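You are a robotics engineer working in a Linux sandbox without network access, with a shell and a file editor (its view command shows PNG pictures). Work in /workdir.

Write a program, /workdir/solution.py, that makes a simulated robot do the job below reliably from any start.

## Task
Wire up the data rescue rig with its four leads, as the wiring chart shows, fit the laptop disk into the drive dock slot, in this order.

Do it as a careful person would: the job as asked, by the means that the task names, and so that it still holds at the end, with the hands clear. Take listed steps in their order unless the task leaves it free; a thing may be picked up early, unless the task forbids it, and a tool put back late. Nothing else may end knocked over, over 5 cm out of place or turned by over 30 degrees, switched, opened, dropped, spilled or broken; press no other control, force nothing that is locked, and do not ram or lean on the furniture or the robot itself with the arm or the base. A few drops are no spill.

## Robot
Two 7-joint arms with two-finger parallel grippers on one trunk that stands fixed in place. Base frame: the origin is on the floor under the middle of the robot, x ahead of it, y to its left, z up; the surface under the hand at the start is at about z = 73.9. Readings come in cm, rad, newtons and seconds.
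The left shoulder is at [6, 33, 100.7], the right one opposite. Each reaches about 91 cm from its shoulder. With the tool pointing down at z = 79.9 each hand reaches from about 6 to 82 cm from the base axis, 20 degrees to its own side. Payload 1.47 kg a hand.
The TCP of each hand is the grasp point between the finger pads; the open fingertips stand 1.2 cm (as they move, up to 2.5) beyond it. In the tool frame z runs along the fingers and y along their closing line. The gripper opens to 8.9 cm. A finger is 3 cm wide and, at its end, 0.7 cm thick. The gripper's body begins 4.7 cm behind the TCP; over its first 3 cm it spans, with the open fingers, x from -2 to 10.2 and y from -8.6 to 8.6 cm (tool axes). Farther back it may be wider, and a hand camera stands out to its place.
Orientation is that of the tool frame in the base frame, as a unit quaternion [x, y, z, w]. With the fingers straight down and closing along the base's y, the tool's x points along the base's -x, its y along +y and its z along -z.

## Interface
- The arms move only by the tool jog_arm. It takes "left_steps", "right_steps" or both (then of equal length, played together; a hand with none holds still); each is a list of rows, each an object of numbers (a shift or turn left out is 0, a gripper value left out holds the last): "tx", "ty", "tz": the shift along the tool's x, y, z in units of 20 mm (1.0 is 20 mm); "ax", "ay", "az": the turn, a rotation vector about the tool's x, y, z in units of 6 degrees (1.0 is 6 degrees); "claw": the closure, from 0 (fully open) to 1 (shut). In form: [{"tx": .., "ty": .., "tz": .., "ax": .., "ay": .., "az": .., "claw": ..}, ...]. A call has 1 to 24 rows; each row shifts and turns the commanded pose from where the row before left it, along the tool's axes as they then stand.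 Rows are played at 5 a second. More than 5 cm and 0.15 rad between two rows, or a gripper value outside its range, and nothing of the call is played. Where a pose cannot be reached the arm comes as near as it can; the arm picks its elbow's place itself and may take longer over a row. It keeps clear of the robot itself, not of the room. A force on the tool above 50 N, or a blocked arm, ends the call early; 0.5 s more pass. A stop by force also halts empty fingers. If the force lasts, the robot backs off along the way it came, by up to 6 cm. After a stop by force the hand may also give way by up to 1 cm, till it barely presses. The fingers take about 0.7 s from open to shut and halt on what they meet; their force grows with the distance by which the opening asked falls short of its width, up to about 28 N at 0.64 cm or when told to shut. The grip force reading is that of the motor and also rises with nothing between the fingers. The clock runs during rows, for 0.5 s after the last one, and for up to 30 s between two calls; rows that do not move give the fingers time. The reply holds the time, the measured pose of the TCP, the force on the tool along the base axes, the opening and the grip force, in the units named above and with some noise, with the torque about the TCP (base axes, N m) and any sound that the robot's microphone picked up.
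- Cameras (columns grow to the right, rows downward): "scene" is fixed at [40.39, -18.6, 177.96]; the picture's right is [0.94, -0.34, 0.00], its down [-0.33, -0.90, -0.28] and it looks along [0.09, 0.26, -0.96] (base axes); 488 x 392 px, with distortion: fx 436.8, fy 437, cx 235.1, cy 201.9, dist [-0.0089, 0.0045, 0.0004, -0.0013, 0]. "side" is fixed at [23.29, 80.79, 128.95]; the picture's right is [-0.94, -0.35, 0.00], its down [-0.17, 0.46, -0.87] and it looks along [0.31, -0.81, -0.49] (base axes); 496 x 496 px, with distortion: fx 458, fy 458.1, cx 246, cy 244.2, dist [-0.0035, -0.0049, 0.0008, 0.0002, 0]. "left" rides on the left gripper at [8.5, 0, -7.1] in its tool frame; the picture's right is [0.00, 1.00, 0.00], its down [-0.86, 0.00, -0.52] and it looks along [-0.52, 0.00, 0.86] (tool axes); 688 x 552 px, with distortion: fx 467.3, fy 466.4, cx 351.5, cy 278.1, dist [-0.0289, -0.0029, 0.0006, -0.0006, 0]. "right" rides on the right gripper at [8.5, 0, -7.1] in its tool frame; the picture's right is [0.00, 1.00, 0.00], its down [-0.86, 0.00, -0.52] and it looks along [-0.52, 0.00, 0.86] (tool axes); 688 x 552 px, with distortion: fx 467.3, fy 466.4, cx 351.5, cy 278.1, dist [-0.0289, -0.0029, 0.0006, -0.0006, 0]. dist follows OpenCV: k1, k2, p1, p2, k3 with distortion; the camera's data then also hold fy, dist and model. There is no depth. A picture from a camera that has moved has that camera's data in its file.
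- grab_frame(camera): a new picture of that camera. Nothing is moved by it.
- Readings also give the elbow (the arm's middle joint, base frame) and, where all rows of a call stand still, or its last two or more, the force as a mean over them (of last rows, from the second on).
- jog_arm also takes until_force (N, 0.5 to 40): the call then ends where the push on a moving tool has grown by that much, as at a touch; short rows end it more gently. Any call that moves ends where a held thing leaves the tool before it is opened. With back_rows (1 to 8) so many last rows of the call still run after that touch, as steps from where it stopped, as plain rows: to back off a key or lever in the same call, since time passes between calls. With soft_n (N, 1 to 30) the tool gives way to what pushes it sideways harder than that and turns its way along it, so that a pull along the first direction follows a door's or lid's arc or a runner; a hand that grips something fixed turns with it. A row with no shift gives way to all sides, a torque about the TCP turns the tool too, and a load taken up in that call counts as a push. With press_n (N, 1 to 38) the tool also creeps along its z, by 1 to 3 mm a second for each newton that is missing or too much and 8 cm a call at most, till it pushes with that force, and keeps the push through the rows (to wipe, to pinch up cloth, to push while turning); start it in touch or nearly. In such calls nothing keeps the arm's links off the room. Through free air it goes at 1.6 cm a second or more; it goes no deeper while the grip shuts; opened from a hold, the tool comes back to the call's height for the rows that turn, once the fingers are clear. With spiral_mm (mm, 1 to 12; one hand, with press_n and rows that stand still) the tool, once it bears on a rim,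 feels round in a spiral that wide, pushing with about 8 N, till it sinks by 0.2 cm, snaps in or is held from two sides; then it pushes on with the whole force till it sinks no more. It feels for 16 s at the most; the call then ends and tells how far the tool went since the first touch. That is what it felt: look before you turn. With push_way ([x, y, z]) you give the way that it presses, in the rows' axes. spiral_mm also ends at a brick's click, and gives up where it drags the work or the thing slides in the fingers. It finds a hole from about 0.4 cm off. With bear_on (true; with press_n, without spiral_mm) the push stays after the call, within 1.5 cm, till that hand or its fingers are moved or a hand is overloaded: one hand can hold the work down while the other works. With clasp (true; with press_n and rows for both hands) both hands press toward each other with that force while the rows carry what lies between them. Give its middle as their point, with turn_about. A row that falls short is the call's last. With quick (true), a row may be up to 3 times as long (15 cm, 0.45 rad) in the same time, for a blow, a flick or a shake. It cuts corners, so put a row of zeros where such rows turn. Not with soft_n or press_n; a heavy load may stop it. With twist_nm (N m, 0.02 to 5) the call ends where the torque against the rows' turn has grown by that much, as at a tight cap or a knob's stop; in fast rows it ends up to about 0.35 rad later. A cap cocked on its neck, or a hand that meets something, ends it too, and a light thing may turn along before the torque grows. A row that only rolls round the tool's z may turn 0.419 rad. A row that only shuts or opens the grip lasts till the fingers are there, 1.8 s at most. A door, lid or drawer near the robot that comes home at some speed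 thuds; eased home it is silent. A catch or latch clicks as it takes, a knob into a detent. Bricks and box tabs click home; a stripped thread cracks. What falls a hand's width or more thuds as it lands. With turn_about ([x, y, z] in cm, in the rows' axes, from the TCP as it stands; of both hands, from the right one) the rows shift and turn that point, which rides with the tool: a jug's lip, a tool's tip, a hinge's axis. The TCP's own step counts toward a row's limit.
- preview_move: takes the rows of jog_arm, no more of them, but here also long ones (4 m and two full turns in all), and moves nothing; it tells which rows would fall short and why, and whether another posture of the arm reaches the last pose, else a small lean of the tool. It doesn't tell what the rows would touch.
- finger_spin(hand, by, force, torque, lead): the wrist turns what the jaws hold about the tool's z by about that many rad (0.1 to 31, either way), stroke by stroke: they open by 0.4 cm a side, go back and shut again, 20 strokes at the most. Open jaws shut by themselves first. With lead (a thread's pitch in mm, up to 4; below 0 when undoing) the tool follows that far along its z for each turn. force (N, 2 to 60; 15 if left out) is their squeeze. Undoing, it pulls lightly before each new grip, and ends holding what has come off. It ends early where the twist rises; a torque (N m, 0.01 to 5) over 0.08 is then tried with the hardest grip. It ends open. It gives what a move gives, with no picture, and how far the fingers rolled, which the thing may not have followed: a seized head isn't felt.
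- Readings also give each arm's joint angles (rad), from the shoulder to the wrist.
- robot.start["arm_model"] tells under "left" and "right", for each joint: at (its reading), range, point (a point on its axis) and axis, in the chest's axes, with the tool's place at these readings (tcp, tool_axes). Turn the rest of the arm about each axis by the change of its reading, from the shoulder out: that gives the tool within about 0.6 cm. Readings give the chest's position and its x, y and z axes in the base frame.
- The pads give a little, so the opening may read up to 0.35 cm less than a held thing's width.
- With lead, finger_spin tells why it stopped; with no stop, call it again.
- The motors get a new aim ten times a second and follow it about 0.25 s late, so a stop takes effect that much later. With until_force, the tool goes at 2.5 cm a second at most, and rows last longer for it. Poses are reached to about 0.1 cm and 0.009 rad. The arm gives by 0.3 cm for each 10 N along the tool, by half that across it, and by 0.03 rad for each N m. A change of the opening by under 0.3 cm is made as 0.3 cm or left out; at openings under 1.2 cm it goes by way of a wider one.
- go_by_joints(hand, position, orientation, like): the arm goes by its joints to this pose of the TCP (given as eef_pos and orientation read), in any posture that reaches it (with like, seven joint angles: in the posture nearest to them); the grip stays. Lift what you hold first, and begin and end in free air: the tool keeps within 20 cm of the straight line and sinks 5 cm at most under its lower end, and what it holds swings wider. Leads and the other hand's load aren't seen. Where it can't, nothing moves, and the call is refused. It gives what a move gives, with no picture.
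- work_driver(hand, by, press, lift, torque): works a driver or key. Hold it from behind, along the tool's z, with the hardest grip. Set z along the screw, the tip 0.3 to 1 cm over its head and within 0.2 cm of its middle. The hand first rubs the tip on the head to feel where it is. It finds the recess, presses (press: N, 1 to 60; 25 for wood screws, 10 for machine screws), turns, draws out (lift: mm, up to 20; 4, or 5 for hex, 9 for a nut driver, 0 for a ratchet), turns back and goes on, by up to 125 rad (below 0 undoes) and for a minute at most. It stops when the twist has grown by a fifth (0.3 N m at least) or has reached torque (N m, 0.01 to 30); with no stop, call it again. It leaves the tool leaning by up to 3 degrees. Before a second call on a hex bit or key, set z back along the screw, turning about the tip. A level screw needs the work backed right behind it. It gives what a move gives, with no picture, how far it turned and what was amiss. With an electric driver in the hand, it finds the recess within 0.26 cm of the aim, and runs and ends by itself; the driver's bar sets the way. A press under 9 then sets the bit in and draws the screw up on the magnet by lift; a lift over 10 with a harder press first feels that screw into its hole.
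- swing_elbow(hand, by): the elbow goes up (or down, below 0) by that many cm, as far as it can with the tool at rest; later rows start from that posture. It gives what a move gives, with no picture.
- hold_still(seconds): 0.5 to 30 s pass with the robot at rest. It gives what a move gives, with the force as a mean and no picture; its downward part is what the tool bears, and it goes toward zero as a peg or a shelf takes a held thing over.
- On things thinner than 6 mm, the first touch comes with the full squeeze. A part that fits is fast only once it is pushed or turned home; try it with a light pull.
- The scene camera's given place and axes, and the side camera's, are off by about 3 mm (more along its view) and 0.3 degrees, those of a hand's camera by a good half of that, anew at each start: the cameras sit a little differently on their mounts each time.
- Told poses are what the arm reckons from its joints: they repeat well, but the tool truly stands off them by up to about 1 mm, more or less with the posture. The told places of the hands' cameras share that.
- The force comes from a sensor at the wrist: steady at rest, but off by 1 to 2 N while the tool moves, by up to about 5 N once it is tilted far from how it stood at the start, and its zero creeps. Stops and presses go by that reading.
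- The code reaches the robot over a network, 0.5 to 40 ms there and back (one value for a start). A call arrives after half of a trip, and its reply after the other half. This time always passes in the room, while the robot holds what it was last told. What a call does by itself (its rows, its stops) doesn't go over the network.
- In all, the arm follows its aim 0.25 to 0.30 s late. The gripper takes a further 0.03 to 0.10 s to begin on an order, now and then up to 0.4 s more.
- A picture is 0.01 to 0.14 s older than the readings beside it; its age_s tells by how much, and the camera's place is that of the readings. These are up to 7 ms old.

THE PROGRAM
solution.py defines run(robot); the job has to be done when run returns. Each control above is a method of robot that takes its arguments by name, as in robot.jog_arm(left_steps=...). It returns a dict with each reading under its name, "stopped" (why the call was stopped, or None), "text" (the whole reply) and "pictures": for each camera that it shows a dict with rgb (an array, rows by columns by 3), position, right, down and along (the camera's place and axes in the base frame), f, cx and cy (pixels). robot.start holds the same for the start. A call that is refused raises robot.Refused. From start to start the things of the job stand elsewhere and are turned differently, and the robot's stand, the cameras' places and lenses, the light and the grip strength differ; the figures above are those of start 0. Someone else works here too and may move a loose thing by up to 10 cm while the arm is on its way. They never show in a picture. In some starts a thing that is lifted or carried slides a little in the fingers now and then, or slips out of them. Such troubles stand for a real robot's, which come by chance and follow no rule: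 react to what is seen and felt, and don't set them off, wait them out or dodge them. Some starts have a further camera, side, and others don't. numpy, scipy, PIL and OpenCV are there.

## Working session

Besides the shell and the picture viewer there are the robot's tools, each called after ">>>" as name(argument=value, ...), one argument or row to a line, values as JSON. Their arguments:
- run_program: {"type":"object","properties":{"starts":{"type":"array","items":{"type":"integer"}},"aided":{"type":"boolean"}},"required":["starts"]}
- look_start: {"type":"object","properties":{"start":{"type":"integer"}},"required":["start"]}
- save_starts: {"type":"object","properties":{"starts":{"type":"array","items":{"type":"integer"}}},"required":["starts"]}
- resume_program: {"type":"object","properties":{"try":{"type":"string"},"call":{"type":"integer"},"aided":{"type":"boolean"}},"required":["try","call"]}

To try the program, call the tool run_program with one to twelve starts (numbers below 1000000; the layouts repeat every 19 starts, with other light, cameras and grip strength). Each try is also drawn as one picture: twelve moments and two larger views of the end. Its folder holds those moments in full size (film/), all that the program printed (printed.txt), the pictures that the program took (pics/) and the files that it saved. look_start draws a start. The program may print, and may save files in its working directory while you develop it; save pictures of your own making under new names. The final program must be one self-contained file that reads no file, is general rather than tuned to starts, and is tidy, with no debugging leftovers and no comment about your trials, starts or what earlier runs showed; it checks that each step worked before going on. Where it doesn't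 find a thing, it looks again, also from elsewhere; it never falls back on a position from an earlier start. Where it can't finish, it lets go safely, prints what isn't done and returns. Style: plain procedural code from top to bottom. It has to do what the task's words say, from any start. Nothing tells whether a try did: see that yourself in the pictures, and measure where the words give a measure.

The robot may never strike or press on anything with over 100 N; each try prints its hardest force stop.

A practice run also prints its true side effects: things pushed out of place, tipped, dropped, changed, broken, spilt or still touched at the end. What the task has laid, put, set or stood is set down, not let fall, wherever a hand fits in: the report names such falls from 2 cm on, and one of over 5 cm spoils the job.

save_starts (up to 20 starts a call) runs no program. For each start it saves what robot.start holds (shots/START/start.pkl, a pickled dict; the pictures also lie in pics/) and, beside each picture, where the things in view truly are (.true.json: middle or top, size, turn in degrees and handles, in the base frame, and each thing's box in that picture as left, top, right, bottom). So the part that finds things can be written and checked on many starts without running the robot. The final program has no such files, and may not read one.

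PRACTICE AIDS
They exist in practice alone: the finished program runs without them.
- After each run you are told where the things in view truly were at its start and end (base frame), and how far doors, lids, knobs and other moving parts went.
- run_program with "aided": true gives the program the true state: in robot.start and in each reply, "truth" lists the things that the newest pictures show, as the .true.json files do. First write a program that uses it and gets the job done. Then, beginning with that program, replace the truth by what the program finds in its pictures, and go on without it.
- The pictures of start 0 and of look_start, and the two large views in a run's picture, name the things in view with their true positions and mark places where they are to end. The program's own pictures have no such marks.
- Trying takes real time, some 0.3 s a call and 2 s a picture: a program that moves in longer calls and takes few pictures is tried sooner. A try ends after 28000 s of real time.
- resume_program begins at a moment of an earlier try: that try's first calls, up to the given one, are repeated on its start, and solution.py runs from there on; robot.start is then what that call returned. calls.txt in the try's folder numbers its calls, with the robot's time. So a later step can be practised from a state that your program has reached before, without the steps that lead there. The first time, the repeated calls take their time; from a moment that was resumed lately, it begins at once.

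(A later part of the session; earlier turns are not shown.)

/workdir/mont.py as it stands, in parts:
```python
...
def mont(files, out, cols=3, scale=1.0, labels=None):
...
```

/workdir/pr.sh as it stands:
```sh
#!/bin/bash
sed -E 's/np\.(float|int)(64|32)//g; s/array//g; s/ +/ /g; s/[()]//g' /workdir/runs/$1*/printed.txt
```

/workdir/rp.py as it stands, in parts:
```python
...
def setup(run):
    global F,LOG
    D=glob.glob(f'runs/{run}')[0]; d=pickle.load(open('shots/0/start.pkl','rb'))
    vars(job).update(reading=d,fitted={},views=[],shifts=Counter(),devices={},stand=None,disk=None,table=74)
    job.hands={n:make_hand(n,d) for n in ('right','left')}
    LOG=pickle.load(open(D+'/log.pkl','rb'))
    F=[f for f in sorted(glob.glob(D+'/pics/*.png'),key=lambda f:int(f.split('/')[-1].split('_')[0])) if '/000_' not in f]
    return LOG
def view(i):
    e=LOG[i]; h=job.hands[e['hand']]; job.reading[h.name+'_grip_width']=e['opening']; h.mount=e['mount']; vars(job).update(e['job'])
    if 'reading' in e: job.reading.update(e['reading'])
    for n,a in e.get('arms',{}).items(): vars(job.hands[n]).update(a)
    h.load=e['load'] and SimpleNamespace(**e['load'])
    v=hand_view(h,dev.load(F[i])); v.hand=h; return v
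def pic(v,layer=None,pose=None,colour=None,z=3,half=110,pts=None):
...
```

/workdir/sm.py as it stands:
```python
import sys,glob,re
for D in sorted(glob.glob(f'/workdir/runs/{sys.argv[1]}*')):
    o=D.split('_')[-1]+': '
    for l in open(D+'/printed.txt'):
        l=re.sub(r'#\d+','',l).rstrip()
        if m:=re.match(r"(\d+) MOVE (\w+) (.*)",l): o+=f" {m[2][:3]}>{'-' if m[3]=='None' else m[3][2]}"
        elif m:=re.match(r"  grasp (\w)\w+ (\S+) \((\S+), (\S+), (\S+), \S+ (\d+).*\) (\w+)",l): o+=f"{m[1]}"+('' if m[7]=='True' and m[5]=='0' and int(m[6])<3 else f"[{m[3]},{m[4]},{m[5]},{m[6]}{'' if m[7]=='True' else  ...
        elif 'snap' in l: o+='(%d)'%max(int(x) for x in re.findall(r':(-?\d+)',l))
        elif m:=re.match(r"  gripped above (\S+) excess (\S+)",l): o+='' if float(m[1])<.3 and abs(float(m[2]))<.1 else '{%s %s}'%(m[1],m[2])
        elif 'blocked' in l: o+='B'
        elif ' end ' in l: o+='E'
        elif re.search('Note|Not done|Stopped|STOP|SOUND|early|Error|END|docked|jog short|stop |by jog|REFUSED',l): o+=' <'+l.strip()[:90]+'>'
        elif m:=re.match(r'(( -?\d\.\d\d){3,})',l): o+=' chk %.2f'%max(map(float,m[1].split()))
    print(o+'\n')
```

>>> run_program(
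  starts=[48,49,50,51,52,53,54,55,56,57,41,47],
)

```text
start 48: the program ran to its end; ended at 496 s after 411 calls; force stops 0; side effects: none; picture: runs/012_start48/film.png
truly, at the start (base frame, cm): red power lead middle [40.9, 24.5, 74.1]; red power plug middle [51.1, 28.3, 74.4], turned -83.0 degrees; red power plug middle [51.8, 23.4, 74.4], turned -83.0 degrees; blue data lead middle [42.9, 5.6, 74.1]; blue data plug middle [52.1, 11.5, 74.3], turned -70.0 degrees; blue data plug middle [53.8, 6.8, 74.3], turned -70.0 degrees; yellow network lead middle [38.8, -12.5, 74.1]; yellow network plug middle [49.8, -14.4, 74.5], turned -113.0 degrees; yellow network plug middle [47.8, -19.0, 74.5], turned -113.0 degrees; black video lead middle [28.3, -35.3, 74.1]; black video plug middle [38.9, -26.0, 74.3], turned -69.0 degrees; black video plug middle [42.4, -35.3, 74.3], turned -69.0 degrees; laptop disk middle [45.0, 41.9, 79.5], turned 28.0 degrees; drive dock slot top [63.6, 16.1, 78.2], turned -92.0 degrees; drive stand middle [45.0, 41.9, 75.2], turned 28.0 degrees
truly, at the end (base frame, cm): red power lead middle [47.4, 25.0, 76.3]; red power plug middle [57.7, 30.3, 78.3], turned -92.0 degrees; red power plug middle [57.3, 19.1, 78.3], turned -92.0 degrees; blue data lead middle [46.7, 8.9, 76.3]; blue data plug middle [57.1, 13.5, 78.3], turned -92.0 degrees; blue data plug middle [56.7, 3.6, 78.3], turned -92.0 degrees; yellow network lead middle [45.9, -17.5, 76.2]; yellow network plug middle [56.4, -12.0, 78.3], turned -92.0 degrees; yellow network plug middle [56.0, -23.7, 78.3], turned -92.0 degrees; black video lead middle [45.5, -22.4, 76.3]; black video plug middle [56.3, -6.8, 78.2], turned -92.0 degrees; black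 video plug middle [55.2, -38.7, 78.3], turned -92.0 degrees; laptop disk middle [63.6, 16.0, 83.2], turned -92.0 degrees; drive dock slot top [63.6, 16.1, 78.2], turned -92.0 degrees; drive stand middle [45.0, 42.0, 75.2], turned 28.0 degrees; return label middle [45.8, 61.2, 81.3], turned -92.0 degrees
truly, parts that move: teal mailer right inner wall turns from 90 (shut) to 0 (open) degrees: -0 at the start, -0 to -0 on the way, -0 at the end

start 49: the program ran to its end; ended at 783 s after 575 calls; force stops 0; side effects: none; picture: runs/012_start49/film.png
truly, at the start (base frame, cm): red power lead middle [42.2, 16.1, 73.9]; red power plug middle [52.1, 20.7, 74.2], turned -78.0 degrees; red power plug middle [53.2, 15.8, 74.2], turned -78.0 degrees; blue data lead middle [43.7, 2.7, 74.0]; blue data plug middle [53.2, 8.0, 74.1], turned -73.0 degrees; blue data plug middle [54.6, 3.2, 74.1], turned -73.0 degrees; yellow network lead middle [37.2, -1.8, 74.0]; yellow network plug middle [47.8, -4.6, 74.3], turned -120.0 degrees; yellow network plug middle [45.6, -9.1, 74.3], turned -118.0 degrees; black video lead middle [41.1, -27.3, 73.9]; black video plug middle [55.2, -28.9, 74.1], turned -117.0 degrees; black video plug middle [50.7, -37.8, 74.1], turned -117.0 degrees; laptop disk middle [55.8, 38.4, 79.3], turned -1.0 degrees; drive dock slot top [69.7, 15.7, 78.0], turned -92.0 degrees; drive stand middle [55.8, 38.4, 75.0], turned -1.0 degrees; return label middle [51.5, 60.7, 81.1], turned -92.0 degrees
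truly, at the end (base frame, cm): red power lead middle [53.4, 24.5, 76.1]; red power plug middle [63.7, 29.9, 78.1], turned -91.0 degrees; red power plug middle [63.4, 18.7, 78.1], turned -91.0 degrees; blue data lead middle [57.4, -0.6, 77.8]; blue data plug middle [63.2, 13.1, 78.1], turned -90.0 degrees; blue data plug middle [65.1, -9.7, 82.0], turned -86.0 degrees; yellow network lead middle [54.5, -14.8, 76.0]; yellow network plug middle [62.6, -12.3, 78.1], turned -94.0 degrees; yellow network plug middle [62.4, -24.1, 78.1], turned -92.0 degrees; black video lead middle [52.1, -22.9, 75.8]; black video plug middle [62.6, -7.2, 78.1], turned -91.0 degrees; black video plug middle [61.8, -39.1, 78.1], turned -92.0 degrees; laptop disk middle [69.7, 15.7, 83.0], turned -92.0 degrees; drive dock slot top [69.7, 15.7, 78.0], turned -92.0 degrees; drive stand middle [55.8, 38.4, 75.0], turned -1.0 degrees; return label middle [51.5, 60.7, 81.1], turned -92.0 degrees

start 50: the program ran to its end; ended at 579 s after 461 calls; force stops 0; side effects: none; picture: runs/012_start50/film.png
truly, at the start (base frame, cm): red power lead middle [42.3, 27.1, 75.2]; red power plug middle [52.7, 30.2, 75.5], turned -87.0 degrees; red power plug middle [53.0, 25.2, 75.5], turned -87.0 degrees; blue data lead middle [41.7, 9.4, 75.1]; blue data plug middle [49.3, 17.3, 75.4], turned -57.0 degrees; blue data plug middle [52.0, 13.1, 75.4], turned -57.0 degrees; yellow network lead middle [45.6, -9.2, 75.2]; yellow network plug middle [56.7, -9.1, 75.6], turned -103.0 degrees; yellow network plug middle [55.6, -14.0, 75.6], turned -103.0 degrees; black video lead middle [38.4, -31.1, 75.1]; black video plug middle [49.7, -22.5, 75.4], turned -73.0 degrees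; black video plug middle [52.6, -32.0, 75.4], turned -73.0 degrees; laptop disk middle [51.8, 43.6, 80.6], turned 17.0 degrees; drive dock slot top [65.2, 17.8, 79.3], turned -84.0 degrees
truly, at the end (base frame, cm): red power lead middle [47.9, 24.4, 77.3]; red power plug middle [57.3, 31.0, 79.4], turned -84.0 degrees; red power plug middle [58.5, 19.9, 79.4], turned -84.0 degrees; blue data lead middle [49.5, 8.3, 77.4]; blue data plug middle [59.1, 14.3, 79.4], turned -83.0 degrees; blue data plug middle [60.2, 4.5, 79.3], turned -84.0 degrees; yellow network lead middle [52.6, -18.2, 77.2]; yellow network plug middle [62.1, -11.0, 79.3], turned -83.0 degrees; yellow network plug middle [63.4, -22.6, 79.4], turned -84.0 degrees; black video lead middle [52.9, -22.8, 77.3]; black video plug middle [61.3, -5.8, 79.4], turned -83.0 degrees; black video plug middle [64.8, -37.5, 79.3], turned -84.0 degrees; laptop disk middle [65.3, 17.8, 84.3], turned -84.0 degrees; drive dock slot top [65.2, 17.8, 79.3], turned -84.0 degrees; return label middle [41.1, 59.9, 82.4], turned -84.0 degrees; drive stand middle [51.8, 43.6, 76.2], turned 17.0 degrees

start 51: the program ran to its end; ended at 493 s after 400 calls; force stops 0; side effects: none; picture: runs/012_start51/film.png
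truly, at the start (base frame, cm): red power lead middle [44.3, 22.7, 74.5]; red power plug middle [55.2, 22.7, 74.8], turned -103.0 degrees; red power plug middle [54.1, 17.9, 74.8], turned -103.0 degrees; blue data lead middle [53.3, 7.7, 74.5]; blue data plug middle [63.7, 11.3, 74.7], turned -84.0 degrees; blue data plug middle [64.2, 6.3, 74.7], turned -84.0 degrees; yellow network lead middle [49.1, -14.0, 74.5]; yellow network plug middle [60.5, -15.9, 74.9], turned -110.0 degrees; yellow network plug middle [57.8, -20.0, 74.9], turned -108.0 degrees; black video lead middle [38.6, -22.3, 74.5]; black video plug middle [51.7, -26.8, 74.7], turned -129.0 degrees; black video plug middle [45.9, -34.7, 74.7], turned -130.0 degrees; laptop disk middle [59.0, 33.0, 79.9], turned -16.0 degrees; drive dock slot top [74.3, 12.9, 78.6], turned -97.0 degrees; drive stand middle [59.0, 33.0, 75.6], turned -16.0 degrees
truly, at the end (base frame, cm): red power lead middle [58.8, 23.2, 76.7]; red power plug middle [69.5, 27.6, 78.7], turned -97.0 degrees; red power plug middle [68.2, 16.5, 78.7], turned -97.0 degrees; blue data lead middle [56.8, 7.2, 76.7]; blue data plug middle [67.5, 10.9, 78.7], turned -97.0 degrees; blue data plug middle [66.4, 1.1, 78.7], turned -97.0 degrees; yellow network lead middle [53.9, -19.0, 76.6]; yellow network plug middle [64.8, -14.4, 78.7], turned -96.0 degrees; yellow network plug middle [63.4, -26.0, 78.7], turned -97.0 degrees; black video lead middle [53.1, -23.8, 76.7]; black video plug middle [65.2, -9.2, 78.7], turned -96.0 degrees; black video plug middle [61.4, -40.9, 78.7], turned -97.0 degrees; laptop disk middle [74.3, 13.0, 83.6], turned -97.0 degrees; drive dock slot top [74.3, 12.9, 78.6], turned -97.0 degrees; drive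 stand middle [58.9, 33.0, 75.6], turned -16.0 degrees; return label middle [60.2, 59.4, 81.7], turned -97.0 degrees

start 52: the program ran to its end; ended at 559 s after 441 calls; force stops 0; side effects: none; picture: runs/012_start52/film.png
truly, at the start (base frame, cm): red power lead middle [47.9, 23.5, 73.8]; red power plug middle [58.3, 26.7, 74.1], turned -86.0 degrees; red power plug middle [58.7, 21.7, 74.1], turned -86.0 degrees; blue data lead middle [48.6, 3.7, 73.7]; blue data plug middle [59.5, 3.5, 74.0], turned -104.0 degrees; blue data plug middle [58.3, -1.3, 74.0], turned -104.0 degrees; yellow network lead middle [47.9, -24.3, 73.8]; yellow network plug middle [56.0, -16.7, 74.2], turned -60.0 degrees; yellow network plug middle [58.5, -21.0, 74.2], turned -60.0 degrees; black video lead middle [44.3, -43.1, 73.7]; black video plug middle [53.3, -32.2, 74.0], turned -60.0 degrees; black video plug middle [58.3, -40.9, 74.0], turned -60.0 degrees; laptop disk middle [50.3, 32.8, 79.2], turned -1.0 degrees; drive dock slot top [72.7, 10.5, 77.9], turned -93.0 degrees; drive stand middle [50.3, 32.8, 74.8], turned -1.0 degrees
truly, at the end (base frame, cm): red power lead middle [56.6, 19.7, 75.9]; red power plug middle [66.9, 24.8, 78.0], turned -92.0 degrees; red power plug middle [66.4, 13.6, 77.9], turned -93.0 degrees; blue data lead middle [55.7, 3.5, 76.0]; blue data plug middle [66.2, 8.0, 77.9], turned -93.0 degrees; blue data plug middle [65.7, -1.8, 78.0], turned -93.0 degrees; yellow network lead middle [54.7, -22.8, 75.9]; yellow network plug middle [65.2, -17.5, 78.0], turned -92.0 degrees; yellow network plug middle [64.7, -29.1, 78.0], turned -93.0 degrees; black video lead middle [54.2, -27.7, 76.0]; black video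 plug middle [65.2, -12.3, 78.0], turned -92.0 degrees; black video plug middle [63.8, -44.1, 77.9], turned -93.0 degrees; laptop disk middle [72.8, 10.6, 82.9], turned -93.0 degrees; drive dock slot top [72.7, 10.5, 77.9], turned -93.0 degrees; drive stand middle [50.2, 32.8, 74.8], turned -1.0 degrees; return label middle [55.4, 55.9, 81.0], turned -93.0 degrees
truly, parts that move: teal mailer right inner wall turns from 90 (shut) to 0 (open) degrees: -0 at the start, -0 to -0 on the way, -0 at the end

start 53: the program ran to its end; ended at 610 s after 470 calls; force stops 0; side effects: none; picture: runs/012_start53/film.png
truly, at the start (base frame, cm): red power lead middle [34.8, 29.2, 74.8]; red power plug middle [44.7, 24.6, 75.1], turned -128.0 degrees; red power plug middle [41.6, 20.7, 75.1], turned -128.0 degrees; blue data lead middle [41.8, 8.7, 74.8]; blue data plug middle [51.8, 13.1, 75.0], turned -79.0 degrees; blue data plug middle [52.7, 8.2, 75.0], turned -79.0 degrees; yellow network lead middle [31.5, -1.4, 74.8]; yellow network plug middle [42.7, -0.9, 75.2], turned -100.0 degrees; yellow network plug middle [41.7, -5.8, 75.2], turned -100.0 degrees; black video lead middle [30.0, -28.5, 74.7]; black video plug middle [41.0, -19.5, 75.0], turned -71.0 degrees; black video plug middle [44.2, -29.0, 75.0], turned -71.0 degrees; laptop disk middle [46.7, 39.8, 80.2], turned -24.0 degrees; drive dock slot top [63.6, 20.3, 78.9], turned -90.0 degrees; drive stand middle [46.7, 39.8, 75.9], turned -24.0 degrees
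truly, at the end (base frame, cm): red power lead middle [47.0, 28.7, 77.0]; red power plug middle [57.1, 34.3, 79.0], turned -90.0 degrees; red power plug middle [57.1, 23.1, 79.0], turned -90.0 degrees; blue data lead middle [46.9, 12.5, 77.0]; blue data plug middle [57.1, 17.5, 79.0], turned -90.0 degrees; blue data plug middle [57.1, 7.6, 79.0], turned -90.0 degrees; yellow network lead middle [47.1, -13.8, 76.9]; yellow network plug middle [57.3, -8.0, 78.9], turned -90.0 degrees; yellow network plug middle [57.4, -19.6, 79.0], turned -90.0 degrees; black video lead middle [47.0, -18.8, 76.6]; black video plug middle [57.1, -2.8, 79.0], turned -90.0 degrees; black video plug middle [57.2, -34.7, 79.0], turned -90.0 degrees; laptop disk middle [63.6, 20.4, 83.9], turned -90.0 degrees; drive dock slot top [63.6, 20.3, 78.9], turned -90.0 degrees; drive stand middle [46.6, 39.8, 75.9], turned -24.0 degrees; return label middle [44.1, 64.8, 82.0], turned -90.0 degrees

start 54: the program ran to its end; ended at 553 s after 450 calls; force stops 0; side effects: none; picture: runs/012_start54/film.png
truly, at the start (base frame, cm): red power lead middle [44.4, 20.7, 74.1]; red power plug middle [52.4, 28.1, 74.4], turned -61.0 degrees; red power plug middle [54.9, 23.7, 74.4], turned -61.0 degrees; blue data lead middle [42.4, 7.4, 74.1]; blue data plug middle [53.2, 6.1, 74.3], turned -110.0 degrees; blue data plug middle [51.5, 1.4, 74.3], turned -110.0 degrees; yellow network lead middle [38.7, -7.1, 74.2]; yellow network plug middle [49.5, -4.3, 74.5], turned -88.0 degrees; yellow network plug middle [49.6, -9.3, 74.5], turned -88.0 degrees; black video lead middle [41.8, -26.9, 74.1]; black video plug middle [55.0, -21.6, 74.4], turned -89.0 degrees; black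 video plug middle [55.2, -31.6, 74.4], turned -89.0 degrees; laptop disk middle [54.1, 40.6, 79.5], turned -16.0 degrees; drive dock slot top [67.7, 16.0, 78.2], turned -92.0 degrees; drive stand middle [54.1, 40.6, 75.2], turned -16.0 degrees
truly, at the end (base frame, cm): red power lead middle [51.4, 24.9, 76.3]; red power plug middle [61.7, 30.2, 78.3], turned -92.0 degrees; red power plug middle [61.3, 19.0, 78.3], turned -92.0 degrees; blue data lead middle [50.8, 8.8, 76.4]; blue data plug middle [61.1, 13.4, 78.3], turned -92.0 degrees; blue data plug middle [60.8, 3.5, 78.3], turned -92.0 degrees; yellow network lead middle [50.1, -18.1, 76.2]; yellow network plug middle [60.4, -12.1, 78.3], turned -92.0 degrees; yellow network plug middle [60.1, -23.8, 78.3], turned -92.0 degrees; black video lead middle [49.6, -22.5, 76.3]; black video plug middle [60.4, -6.9, 78.3], turned -92.0 degrees; black video plug middle [59.4, -38.8, 78.3], turned -92.0 degrees; laptop disk middle [67.7, 15.9, 83.2], turned -92.0 degrees; drive dock slot top [67.7, 16.0, 78.2], turned -92.0 degrees; drive stand middle [54.1, 40.6, 75.2], turned -16.0 degrees; return label middle [49.8, 61.1, 81.4], turned -92.0 degrees

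start 55: the program ran to its end; ended at 522 s after 432 calls; force stops 0; side effects: none; picture: runs/012_start55/film.png
truly, at the start (base frame, cm): red power lead middle [42.2, 20.0, 74.8]; red power plug middle [52.3, 24.2, 75.1], turned -81.0 degrees; red power plug middle [53.1, 19.2, 75.1], turned -81.0 degrees; blue data lead middle [45.1, 1.4, 74.8]; blue data plug middle [55.5, -1.9, 75.0], turned -120.0 degrees; blue data plug middle [53.0, -6.2, 75.0], turned -120.0 degrees; yellow network lead middle [43.3, -7.2, 74.9]; yellow network plug middle [53.5, -11.6, 75.2], turned -127.0 degrees; yellow network plug middle [50.5, -15.6, 75.2], turned -126.0 degrees; black video lead middle [30.8, -41.2, 74.7]; black video plug middle [39.1, -29.7, 75.1], turned -57.0 degrees; black video plug middle [44.6, -38.1, 75.1], turned -57.0 degrees; laptop disk middle [49.5, 33.5, 80.2], turned 12.0 degrees; drive dock slot top [67.0, 9.8, 78.9], turned -91.0 degrees; drive stand middle [49.5, 33.5, 75.9], turned 12.0 degrees; return label middle [48.4, 54.6, 82.1], turned -91.0 degrees
truly, at the end (base frame, cm): red power lead middle [50.6, 18.5, 77.0]; red power plug middle [60.8, 23.9, 79.0], turned -91.0 degrees; red power plug middle [60.6, 12.7, 79.0], turned -91.0 degrees; blue data lead middle [50.2, 2.2, 77.0]; blue data plug middle [60.5, 7.1, 78.9], turned -91.0 degrees; blue data plug middle [60.3, -2.8, 79.0], turned -91.0 degrees; yellow network lead middle [49.9, -24.0, 76.9]; yellow network plug middle [60.2, -18.4, 79.0], turned -90.0 degrees; yellow network plug middle [60.0, -30.1, 79.0], turned -91.0 degrees; black video lead middle [49.5, -29.0, 77.0]; black video plug middle [60.1, -13.2, 79.0], turned -91.0 degrees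; black video plug middle [59.5, -45.1, 79.0], turned -91.0 degrees; laptop disk middle [67.0, 9.7, 83.9], turned -91.0 degrees; drive dock slot top [67.0, 9.8, 78.9], turned -91.0 degrees; drive stand middle [49.5, 33.5, 75.9], turned 12.0 degrees; return label middle [48.4, 54.6, 82.1], turned -91.0 degrees

start 56: the program ran to its end; ended at 760 s after 489 calls; force stops 0; side effects: none; picture: runs/012_start56/film.png
truly, at the start (base frame, cm): red power lead middle [50.1, 24.2, 73.6]; red power plug middle [61.2, 25.8, 73.9], turned -112.0 degrees; red power plug middle [59.3, 21.2, 73.9], turned -112.0 degrees; blue data lead middle [45.8, 5.8, 73.6]; blue data plug middle [56.7, 6.2, 73.8], turned -101.0 degrees; blue data plug middle [55.7, 1.3, 73.8], turned -101.0 degrees; yellow network lead middle [42.6, -7.8, 73.6]; yellow network plug middle [53.5, -5.6, 74.0], turned -92.0 degrees; yellow network plug middle [53.4, -10.6, 74.0], turned -91.0 degrees; black video lead middle [28.8, -20.0, 73.4]; black video plug middle [43.0, -19.0, 73.9], turned -106.0 degrees; black video plug middle [40.2, -28.6, 73.9], turned -106.0 degrees; laptop disk middle [50.3, 31.3, 79.0], turned -44.0 degrees; drive dock slot top [69.5, 9.3, 77.7], turned -97.0 degrees; drive stand middle [50.3, 31.3, 74.7], turned -44.0 degrees
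truly, at the end (base frame, cm): red power lead middle [54.4, 17.7, 75.8]; red power plug middle [64.8, 24.0, 77.8], turned -97.0 degrees; red power plug middle [63.4, 12.9, 77.8], turned -97.0 degrees; blue data lead middle [52.0, 3.6, 75.8]; blue data plug middle [62.7, 7.3, 77.8], turned -97.0 degrees; blue data plug middle [61.6, -2.5, 77.8], turned -97.0 degrees; yellow network lead middle [46.9, -21.7, 75.0]; yellow network plug middle [52.6, -8.0, 74.0], turned -40.0 degrees; yellow network plug middle [58.5, -29.6, 77.8], turned -97.0 degrees; black video lead middle [40.0, -36.9, 74.5]; black video plug middle [44.5, -19.7, 73.9], turned -35.0 degrees; black video plug middle [56.5, -44.5, 77.8], turned -97.0 degrees; laptop disk middle [50.3, 31.3, 79.0], turned -44.0 degrees; drive dock slot top [69.5, 9.3, 77.7], turned -97.0 degrees; drive stand middle [50.3, 31.3, 74.7], turned -44.0 degrees; return label middle [55.6, 55.8, 80.9], turned -97.0 degrees

start 57: the program ran to its end; ended at 642 s after 487 calls; force stops 0; side effects: none; picture: runs/012_start57/film.png
truly, at the start (base frame, cm): red power lead middle [38.6, 25.1, 74.5]; red power plug middle [47.1, 32.0, 74.8], turned -64.0 degrees; red power plug middle [49.3, 27.5, 74.8], turned -64.0 degrees; blue data lead middle [42.6, 2.2, 74.6]; blue data plug middle [51.8, 8.0, 74.7], turned -71.0 degrees; blue data plug middle [53.5, 3.3, 74.7], turned -70.0 degrees; yellow network lead middle [46.4, -0.8, 74.6]; yellow network plug middle [57.5, -3.9, 74.9], turned -118.0 degrees; yellow network plug middle [54.3, -8.3, 74.9], turned -116.0 degrees; black video lead middle [34.6, -23.2, 74.5]; black video plug middle [46.8, -16.0, 74.8], turned -80.0 degrees; black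 video plug middle [48.5, -25.8, 74.8], turned -80.0 degrees; laptop disk middle [43.0, 40.7, 79.9], turned -14.0 degrees; drive dock slot top [67.4, 23.1, 78.6], turned -89.0 degrees; drive stand middle [43.0, 40.7, 75.6], turned -14.0 degrees
truly, at the end (base frame, cm): red power lead middle [50.7, 31.0, 76.7]; red power plug middle [60.6, 36.9, 78.7], turned -88.0 degrees; red power plug middle [60.9, 25.7, 78.7], turned -89.0 degrees; blue data lead middle [51.0, 14.8, 76.8]; blue data plug middle [61.0, 20.1, 78.7], turned -88.0 degrees; blue data plug middle [61.3, 10.2, 78.7], turned -89.0 degrees; yellow network lead middle [51.9, -11.9, 76.6]; yellow network plug middle [61.9, -5.4, 78.7], turned -88.0 degrees; yellow network plug middle [62.2, -17.1, 78.7], turned -89.0 degrees; black video lead middle [51.7, -16.4, 76.7]; black video plug middle [61.6, -0.2, 78.7], turned -88.0 degrees; black video plug middle [62.4, -32.1, 78.7], turned -89.0 degrees; laptop disk middle [67.4, 23.1, 83.6], turned -88.0 degrees; drive dock slot top [67.4, 23.1, 78.6], turned -89.0 degrees; drive stand middle [42.9, 40.7, 75.6], turned -14.0 degrees; return label middle [46.9, 67.0, 81.8], turned -89.0 degrees

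start 41: the program ran to its end; ended at 911 s after 656 calls; force stops 0; side effects: none; picture: runs/012_start41/film.png
truly, at the start (base frame, cm): red power lead middle [42.1, 28.7, 73.8]; red power plug middle [52.1, 24.4, 74.1], turned -127.0 degrees; red power plug middle [49.1, 20.4, 74.1], turned -127.0 degrees; blue data lead middle [41.9, 8.6, 73.8]; blue data plug middle [51.8, 13.2, 74.0], turned -78.0 degrees; blue data plug middle [52.9, 8.3, 74.0], turned -78.0 degrees; yellow network lead middle [38.9, -6.2, 73.9]; yellow network plug middle [49.3, -2.4, 74.2], turned -83.0 degrees; yellow network plug middle [49.9, -7.4, 74.2], turned -83.0 degrees; black video lead middle [27.3, -24.4, 73.7]; black video plug middle [41.5, -24.6, 74.1], turned -112.0 degrees; black video plug middle [37.8, -34.0, 74.1], turned -111.0 degrees; laptop disk middle [56.8, 40.3, 79.2], turned 24.0 degrees; drive dock slot top [66.4, 12.1, 77.9], turned -94.0 degrees; drive stand middle [56.8, 40.3, 74.9], turned 24.0 degrees; return label middle [50.6, 58.0, 81.1], turned -94.0 degrees
truly, at the end (base frame, cm): red power lead middle [50.6, 21.7, 76.0]; red power plug middle [61.1, 26.5, 78.0], turned -94.0 degrees; red power plug middle [60.2, 15.4, 78.0], turned -94.0 degrees; blue data lead middle [49.2, 5.7, 76.1]; blue data plug middle [59.8, 9.8, 78.0], turned -94.0 degrees; blue data plug middle [59.0, 0.0, 78.0], turned -95.0 degrees; yellow network lead middle [47.4, -21.1, 75.9]; yellow network plug middle [58.0, -15.6, 78.0], turned -94.0 degrees; yellow network plug middle [57.1, -27.3, 78.0], turned -95.0 degrees; black video lead middle [46.7, -25.6, 76.0]; black video plug middle [58.2, -10.5, 78.0], turned -93.0 degrees; black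 video plug middle [55.7, -42.2, 78.0], turned -95.0 degrees; laptop disk middle [66.4, 12.1, 82.9], turned -94.0 degrees; drive dock slot top [66.4, 12.1, 77.9], turned -94.0 degrees; return label middle [50.6, 58.0, 81.1], turned -94.0 degrees; drive stand middle [56.8, 40.3, 74.9], turned 25.0 degrees

start 47: the program ran to its end; ended at 474 s after 417 calls; force stops 0; side effects: none; picture: runs/012_start47/film.png
truly, at the start (base frame, cm): red power lead middle [38.8, 30.7, 73.4]; red power plug middle [49.9, 31.6, 73.7], turned -109.0 degrees; red power plug middle [48.3, 26.9, 73.7], turned -109.0 degrees; blue data lead middle [38.5, 21.0, 73.4]; blue data plug middle [48.5, 16.7, 73.6], turned -126.0 degrees; blue data plug middle [45.6, 12.6, 73.6], turned -126.0 degrees; yellow network lead middle [38.9, -14.6, 73.7]; yellow network plug middle [47.5, -7.2, 73.8], turned -64.0 degrees; yellow network plug middle [49.6, -11.9, 73.8], turned -61.0 degrees; black video lead middle [34.7, -17.3, 73.4]; black video plug middle [48.4, -20.1, 73.6], turned -117.0 degrees; black video plug middle [43.8, -28.0, 73.6], turned -118.0 degrees; laptop disk middle [36.1, 36.2, 78.8], turned -5.0 degrees; drive dock slot top [62.3, 16.8, 77.5], turned -95.0 degrees; drive stand middle [36.1, 36.2, 74.5], turned -5.0 degrees; return label middle [46.6, 62.7, 80.6], turned -95.0 degrees
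truly, at the end (base frame, cm): red power lead middle [46.6, 25.3, 75.6]; red power plug middle [57.0, 31.2, 77.6], turned -95.0 degrees; red power plug middle [56.1, 20.1, 77.6], turned -95.0 degrees; blue data lead middle [45.0, 10.4, 75.7]; blue data plug middle [55.6, 14.5, 77.6], turned -95.0 degrees; blue data plug middle [54.8, 4.6, 77.6], turned -96.0 degrees; yellow network lead middle [43.0, -15.9, 75.5]; yellow network plug middle [53.7, -10.9, 77.6], turned -94.0 degrees; yellow network plug middle [52.7, -22.6, 77.6], turned -95.0 degrees; black video lead middle [42.3, -20.8, 75.6]; black video plug middle [53.9, -5.8, 77.6], turned -95.0 degrees; black video plug middle [51.3, -37.5, 77.6], turned -96.0 degrees; laptop disk middle [62.3, 16.7, 82.5], turned -95.0 degrees; drive dock slot top [62.3, 16.8, 77.5], turned -95.0 degrees; drive stand middle [36.1, 36.3, 74.5], turned -5.0 degrees; return label middle [46.6, 62.7, 80.6], turned -95.0 degrees
```

```bash
cd /workdir; python sm.py 012; ls runs/012_start49
```

```text
start41:  red>Pl(16) bla>Sr(19) blu>-l[2.0,0,0,0 aside] red>Dl(17) yel>-l[2.0,0,0,0 aside] blu>Rr[2.0,0,0,68] <Note: the fingers came down on something at a blue plug> blu>Rr[2.0,0,0,76] <Note: the fingers came down on something at a blue plug> blu>Rr[2.0,0,0,73] <Note: the fingers came down on something at a blue plug> blu>Rr[2.0,0,0,73] <Note: the fingers came down on something at a blue plug> blu>Rr[2.0,0,0,82] <Note: the fingers came down on something at a blue plug> blu>Rr[0.2,-10,0,0 aside]{0.63 -1.70} <Note: the fingers missed a blue plug> bla>-r[2.0,0,0,0 aside] <SOUND heard: thud> yel>Br(15) bla>-r[2.0,0,0,0 aside] yel>R <Note: a yellow plug is no longer where it was> yel>Rr(11) bla>Rr(15) blu>Rr(9) blu>Dl(17) chk 0.32 <docked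 [ 0.    0.02 -0.07] 0.78> <END 8 911>

start47:  red>Dl(8) red>Pl(19) blu>Rl(21) blu>Dl(12) bla>Sr(14) bla>-r[2.0,10,0,0 aside] yel>Br(13) yel>Rr(19) bla>Rr(23) chk 0.32 <docked [ 0.   -0.01 -0.11] 0.73> <END 8 474>

start48:  red>Dl(14) red>Pl(19) blu>Rl(18) blu>Dl(10) yel>Rr(11) bla>Sr(16) bla>-r[2.0,0,0,0 aside] yel>BrE(16) bla>Rr(18) chk 0.33 <docked [ 0.   -0.09  0.03] 0.78> <END 8 496>

start49:  red>Pl(23) red>DlB(15) blu>Dl(14) blu>Rl(19) yel>Br(12) yel>Rr[2.5,0,0,97] <Note: a yellow plug moved under the hand> yel>Rr[2.5,10,0,95] <STOP jog_arm stopped in row 4 (right hand): the held thing left the tool; the commanded po> <jog short stopped in row 4 (right hand): the held thing left the tool; the commanded pose > <STOP go_by_joints stopped (right hand): the held thing left the tool; the commanded pose i> <stop stopped (right hand): the held thing left the tool; the commanded pose is now the mea> <Note: the right arm was held up on its way> <STOP go_by_joints stopped (right hand): the held thing left the tool; the commanded pose i> <stop stopped (right hand): the held thing left the tool; the commanded pose is now the mea> <Note: the right arm was held up on its way> <jog short None [-0.36 -0.92  0.07]> bla>Sr(13) yel>Rr[2.5,10,0,78] <SOUND heard: pop> <Note: a yellow plug moved under the hand> yel>Rr[2.0,0,0,88] <STOP go_by_joints stopped (right hand): the held thing left the tool; the commanded pose i> <stop stopped (right hand): the held thing left the tool; the commanded pose is now the mea> <Note: the right arm was held up on its way> yel>Rr[2.5,0,0,110](29) bla>Rr(14) chk 0.74 <docked [0.   0.01 0.14] 0.79> <END 8 783>

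start50:  red>Pl(11) blu>Rl(11) blu>Dl(11) red>Dl(15) bla>Sr(18) bla>-r[2.0,0,0,0 aside] yel>Br(10) bla>-r[2.5,0,0,0 aside] yel>R <Note: a yellow plug is no longer where it was> yel>Rr(20) bla>Rr(24) chk 0.31 <docked [ 0.    0.03 -0.  ] 0.79> <END 8 579>

start51:  red>Pl(17) red>Dl(14) blu>Rl(12) blu>Dl(16) yel>Rr(11) bla>Sr(22) bla>-r[2.0,0,0,0 aside] yel>Br(12) bla>Rr(14) chk 0.34 <docked [0.   0.06 0.03] 0.77> <END 8 493>

start52:  red>Dl(21) red>Pl(17) blu>Dl(11) blu>Rr(9) yel>Br(12) yel>Rr[1.2,0,180,0 aside] <Note: a yellow plug moved under the hand> yel>Rr(12) bla>Sr(15) bla>Rr[2.0,0,0,0 aside] bla>Rr(22) chk 0.33 <docked [-0.    0.02  0.01] 0.77> <END 8 560>

start53:  red>Pl(10) red>Dl(9) blu>Dl(15) blu>Rl(11) bla>Sr(14) bla>-r[2.0,0,0,0 aside] <by jog [-0.66  0.06  1.02  2.62 -0.11  0.5   2.89] [ 43.24 -14.63  78.68]> <SOUND heard: thud> yel>Br(11) bla>-l[2.0,0,0,0 aside] <SOUND heard: thud> bla>-l[2.5,0,0,0 aside] yel>Rl(27) bla>Rl[2.0,0,0,16](12) chk 0.30 <docked [ 0.    0.05 -0.03] 0.75> <END 8 610>

start54:  red>DlB(18) red>PlB(19) blu>Dl(16) blu>Rr(10) bla>Sr(17) bla>-r[2.0,0,0,0 aside] yel>Br(12) bla>-r[2.0,0,0,0 aside] yel>R <Note: a yellow plug is no longer where it was> yel>Rl(10) bla>Rr(16) chk 0.35 <docked [ 0.    0.01 -0.12] 0.75> <END 8 554>

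start55:  red>Dl(10) red>Pl(10) blu>Dl(10) blu>Rr(10) yel>Br(13) yel>RrBBBB(12) bla>Sr(24) bla>Rr[1.2,0,0,0 aside] bla>Rr(19) chk 0.34 <docked [ 0.   -0.02  0.03] 0.78> <END 8 522>

start56:  red>Dl(11) red>PlB(13) blu>Rl(16) blu>Dl(10) bla>Sr(15) yel>Br(12) bla>- <Note: a black plug is no longer where it was> bla>- <Note: a black plug is no longer where it was> bla>- <Note: a black plug is no longer where it was> bla>- <Note: a black plug is no longer where it was> bla>- <Note: a black plug is no longer where it was> bla>- <Note: a black plug is no longer where it was> bla>- <Note: a black plug is no longer where it was> bla>- <Note: a black plug is no longer where it was> bla>- <Note: a black plug is no longer where it was> bla>- <Note: a black plug is no longer where it was> <Stopped: too many attempts at the leads failed> <Not done: the yellow lead is not in RESCUE COMPUTER NETWORK> <Not done: the black lead is not in RESCUE COMPUTER VIDEO> <Not done: the disk is not in the dock> <END 6 760>

start57:  red>Pl(18) red>DlB(20) blu>Dl(14) blu>Rr(12) bla>Sr(15) bla>-r[2.0,0,0,0 aside] yel>Br(18) bla>-r[2.0,0,0,98 aside]{0.36 -0.02} yel>R <Note: a yellow plug is no longer where it was> yel>Rl(14) bla>Rr(13) chk 0.31 <docked [-0.    0.02 -0.01] 0.77> <END 8 642>

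calls.txt
film
film.png
log.pkl
pics
printed.txt
solution.py
```

```bash
cd /workdir && ./pr.sh 012_start49 | sed -n '/MOVE blue .DRIVE/,$p' | grep -v -E "held \[|gripped|socket \[|snap" | cut -c1-170 | head -60; ./pr.sh 012_start56 | grep -E "found|MOVE bla|Note" | cut -c1-150 | sed -n '1,18p'
```

```text
167 MOVE blue 'DRIVE DOCK', 'DATA'
#20 again [0.01 0.2 0.37] 1.78 free [-0.05 0.08 -0.27] 0.97
 grasp left -1 2.0, 0, 0, 1.5, 0, 6.4 True 0.1
#21 again [ 0.06 -0.03 0.07] 1.77 free [ 0.09 -0.04 -3.41] 0.98
#24 found blue [[ -4.32, -14.29], -10, 1.85]
213 MOVE blue 'RESCUE COMPUTER', 'SOURCE'
#25 again [-0.24 0.17 0.5 ] 1.87 free [ 0. 0.08 -3.99] 0.97
 grasp left -1 2.5, 0, 0, 1.5, 0, 2.8 True 0.4
#26 again [ 0.13 -0.02 -0.31] 1.85 free [ 0.18 -0.09 -4.9 ] 0.95
243 MOVE yellow 'BACKUP SERVER', 'NETWORK'
#29 again [ -0.44 -0.38 -38.48] 1.7 free [-0.16 0.23 3.86] 0.97
#30 again [-0.04 -0.06 0.16] 1.75 free [ 0.06 -0. -5.16] 1.0
 grasp right -1 2.5, 0, 0, 1.5, 0, 9.0 True 0.6
#31 again [0.02 0.01 0.05] 1.75 free [ 0.15 -0.1 -3.24] 0.98
#34#35#36 found yellow [[ -4.15, -14.11], 21, 1.8]
322 MOVE yellow 'RESCUE COMPUTER', 'NETWORK'
#37 again [ 0.07 -0.15 -0.49] 1.85 free [ 0.02 -0.12 4.51] 0.97
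 grasp right -1 2.5, 0, 0, 1.5, 97, 0.8 True 10.0
#38 again [1.25 0.43 2.58] 1.66 free [ 0.1 0.01 -6.32] 0.96
Note: a yellow plug moved under the hand
#39#40#41 found yellow [[ -3.73, -13.39], 25, 1.57]
 found black [[-11.2 , -54.35], -27, 1.95, [ -6.91, -45.3 ], -27, 1.92]
366 MOVE yellow 'RESCUE COMPUTER', 'NETWORK'
#42 again [ 0.33 -0.03 -0.58] 1.6 free [-0.23 0.23 0.23] 0.83
 grasp right -1 2.5, 10, 0, 1.5, 95, 0.8 True 10.5
#43 again [-0.17 -0.16 -0.12] 1.59 free [ 0.01 0.02 -1.04] 0.83
 carry at 6.4
 STOP jog_arm stopped in row 4 right hand: the held thing left the tool; the commanded pose is now the measured one
 jog short stopped in row 4 right hand: the held thing left the tool; the commanded pose is now the measured one [-0.27 -0.25 -0.95]
 STOP go_by_joints stopped right hand: the held thing left the tool; the commanded pose is now the measured one
 stop stopped right hand: the held thing left the tool; the commanded pose is now the measured one [56.85 -2.26 81.41] [57.13 0.03 81.22] [ 7.2 10.4 -10.7]
Note: the right arm was held up on its way
 STOP go_by_joints stopped right hand: the held thing left the tool; the commanded pose is now the measured one
 stop stopped right hand: the held thing left the tool; the commanded pose is now the measured one [54.95 -3.66 81.19] [56.41 -0.14 81.21] [ 14.1 12.4 -12.4]
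Note: the right arm was held up on its way
 jog short None [-0.36 -0.92 0.07]
#45#46#47 found yellow [[ -3.91, -15.98], 13, 1.66]
 found black [[-11.18, -54.33], -27, 1.95, [ -6.89, -45.28], -26, 1.93]
428 MOVE black 'SMALL MONITOR', 'VIDEO'
#48 again [ 0.09 -0. -0.02] 1.91 free [ 0.02 0.01 -1.38] 1.0
 grasp right -1 2.0, 10, 0, 1.5, 0, 9.0 True 1.7
#49 again [0.03 0.02 0.2 ] 1.78 free [ 0.03 0.01 -1.2 ] 1.0
#52 found black [[ -6.72, -45.12], -18, 1.97]
471 MOVE yellow 'RESCUE COMPUTER', 'NETWORK'
#53 again [ 0.78 -0.1 -7.24] 1.33 free [-0.21 0.24 -2.81] 0.51
#54 again [ 0.13 -0.18 7.35] 1.6 free [-0.11 0.11 -0.26] 0.68
#55 again [-0.06 0.18 -7.29] 1.31 free [-0.82 0.64 13.22] 0.69
 grasp right -1 2.5, 10, 0, 1.5, 78, 0.3 True 10.8
 SOUND heard: pop
#56 again [-1.48 0. 6.59] 1.67 free [-0.07 0.04 0.96] 0.85
Note: a yellow plug moved under the hand
#57#58#59 found yellow [[ -4.62, -16.09], 12, 1.75]
 found black [[ -6.72, -45.13], -18, 1.96]
532 MOVE yellow 'RESCUE COMPUTER', 'NETWORK'
#60 again [ 0.08 -0.03 0.6 ] 1.63 free [-0.31 0.28 2.86] 0.86
#61 again [-0.09 0.02 -0.04] 1.68 free [-0.22 0.23 4.72] 0.88
 grasp right -1 2.0, 0, 0, 1.5, 88, 1.1 True 9.2
#62 again [ 0.24 -0.01 0.92] 1.52 free [-0.36 0.38 3.21] 0.85
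 STOP go_by_joints stopped right hand: the held thing left the tool; the commanded pose is now the measured one
 stop stopped right hand: the held thing left the tool; the commanded pose is now the measured one [ 58.88 -12.45 79.84] [ 55.21 -12.31 80.72] [ 2.1 1.4 -0.5]
#9 found red [[-3.43, 15.44], -21, 1.8, [-4.8 , 10.59], -21, 1.75]
#10 found blue [[-5.58, -4.53], -12, 1.78, [-6.11, -9.49], -11, 1.74]
 found yellow [[ -7.72, -16.41], -2, 1.82, [ -7.25, -21.35], -3, 1.62]
#11 found black [[-16.47, -31.35], -16, 1.93, [-18.09, -41.23], -16, 1.89]
#16 found red [[-3.92, 15.26], 17, 1.69]
#26 found blue [[-5.37, -3.98], 15, 1.71]
219 MOVE black 'SMALL MONITOR', 'VIDEO'
#35 found black [[-16.52, -30.23], 48, 1.91]
#40 found yellow [[ -8.58, -18.5 ], 49, 1.31]
309 MOVE black None
#41Note: a black plug is no longer where it was
#42#43#44 found yellow [[ -8.64, -18.58], 49, 1.88]
 found black [[-15.34, -30.92], 53, 1.37]
359 MOVE black None
#46Note: a black plug is no longer where it was
#47#48#49 found yellow [[ -8.65, -18.58], 49, 1.88]
 found black [[-15.32, -30.93], 53, 1.37]
405 MOVE black None
```

```bash
cd /workdir && cat > pv.py <<'E'
from rp import *
ims=[];lab=[]
for run,js in eval(sys.argv[1]):
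    setup(run)
    for j in js: ims.append(pic(view(j),z=1)); lab.append(f'{run} {j}')
mont(ims,'v/a.png',int(sys.argv[2]) if len(sys.argv)>2 else 4,float(sys.argv[3]) if len(sys.argv)>3 else .65,labels=lab)
E
python pv.py "(('012*49',(24,36,37,38,44,47,59)),('012*56',(35,40,41,44,45)))"
```

```text
(no output)
```

View /workdir/v/a.png

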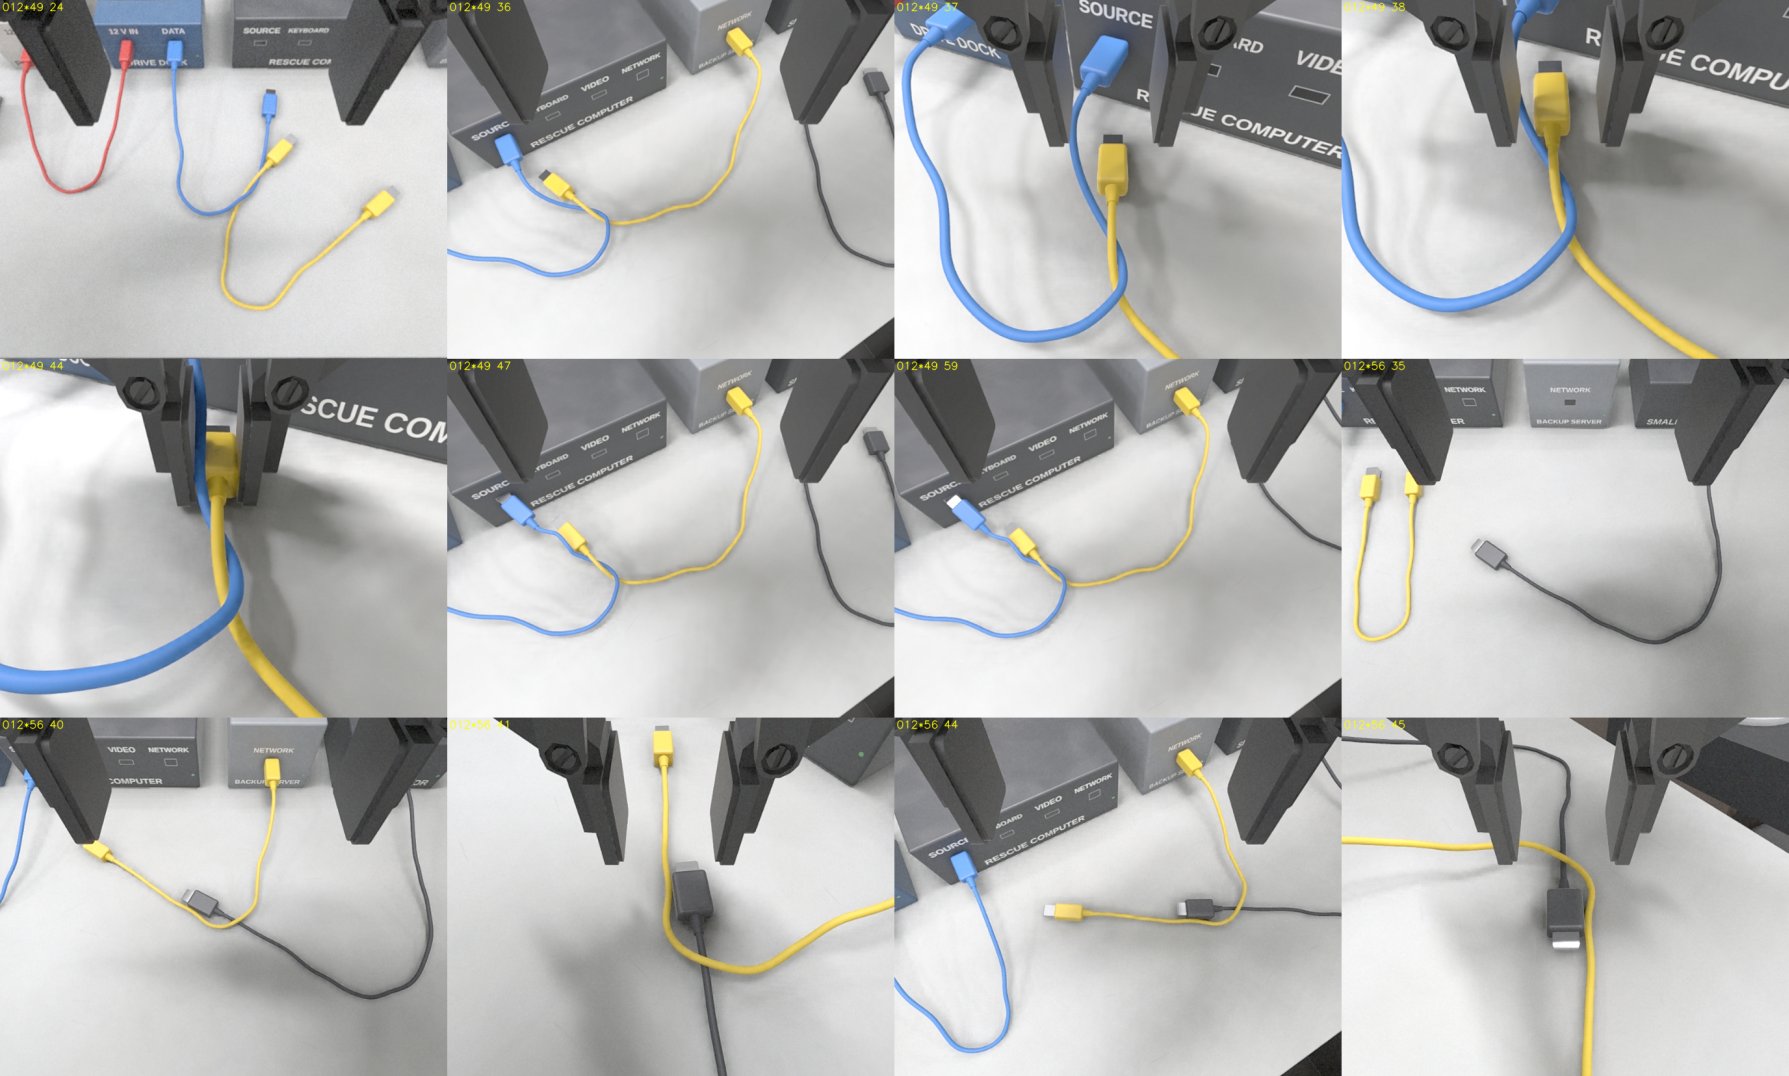

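```bash
cd /workdir && for r in 50 53 57 54; do ./pr.sh 012_start$r | sed -n '/MOVE black .SMALL/,$p' | grep -E "found|MOVE|Note|SOUND" | cut -c1-90 | tr '\n' '|' | sed 's/found//g; s/MOVE//g; s/ \+/ /g'; echo; echo; done
```

```text
205 black 'SMALL MONITOR', 'VIDEO'|#32 black [[-13.47, -37.63], 39, 1.97]|248 black None|#36 black [[-10.34, -33.64], 52, 1.92]|292 yellow 'BACKUP SERVER', 'NETWORK'|#41 yellow [[ -5.13, -25.78], 44, 1.79]|346 black None|#45 black [[ -7.93, -45.46], 11, 1.33]|388 yellow 'RESCUE COMPUTER', 'NETWORK'|#46Note: a yellow plug is no longer where it was|#47 yellow [[ -7.89, -32.62], 57, 1.86]| black [[ -7.93, -45.4 ], 11, 1.35]|416 yellow 'RESCUE COMPUTER', 'NETWORK'|459 black 'RESCUE COMPUTER', 'VIDEO'|

229 black 'SMALL MONITOR', 'VIDEO'|#33 black [[-16.35, -38.97], 40, 1.99]|291 black None| SOUND heard: thud|#37 black [[-11.11, -33.91], 48, 1.96]|343 yellow 'BACKUP SERVER', 'NETWORK'|#42 yellow [[-14.49, -20.56], 75, 1.73]|379 black None| SOUND heard: thud|#46 black [[ -4.78, -25.01], 45, 1.67]|415 black None|#50#51#52 black [[ -6.62, -22.61], 46, 1.94]|474 yellow 'RESCUE COMPUTER', 'NETWORK'|519 black 'RESCUE COMPUTER', 'VIDEO'|

252 black 'SMALL MONITOR', 'VIDEO'|#34 black [[-15.18, -37.61], 40, 1.95]|314 black None|#38 black [[-11.26, -33.14], 53, 1.88]|377 yellow 'BACKUP SERVER', 'NETWORK'|#43 yellow [[ -4.31, -26.67], 34, 1.77]|416 black None|#47 black [[ -7.85, -44.98], 6, 1.58]|473 yellow 'RESCUE COMPUTER', 'NETWORK'|#48Note: a yellow plug is no longer where it was|#49 yellow [[ -7.45, -33.37], 51, 1.91]| black [[ -7.84, -44.93], 7, 1.68]|496 yellow 'RESCUE COMPUTER', 'NETWORK'|539 black 'RESCUE COMPUTER', 'VIDEO'|

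221 black 'SMALL MONITOR', 'VIDEO'|#35 black [[ -5.1, -37.8], 7, 1.89]|263 black None|#39 black [[ -7.9 , -33.83], 33, 1.93]|294 yellow 'BACKUP SERVER', 'NETWORK'|#44 yellow [[-11.47, -20.64], 63, 1.83]|332 black None|#48 black [[ -7.75, -45.7 ], 1, 1.5]|387 yellow 'RESCUE COMPUTER', 'NETWORK'|#49Note: a yellow plug is no longer where it was|#50 yellow [[-11.65, -32.81], 64, 1.84]| black [[ -7.79, -45.63], 1, 1.57]|408 yellow 'RESCUE COMPUTER', 'NETWORK'|447 black 'RESCUE COMPUTER', 'VIDEO'|
```

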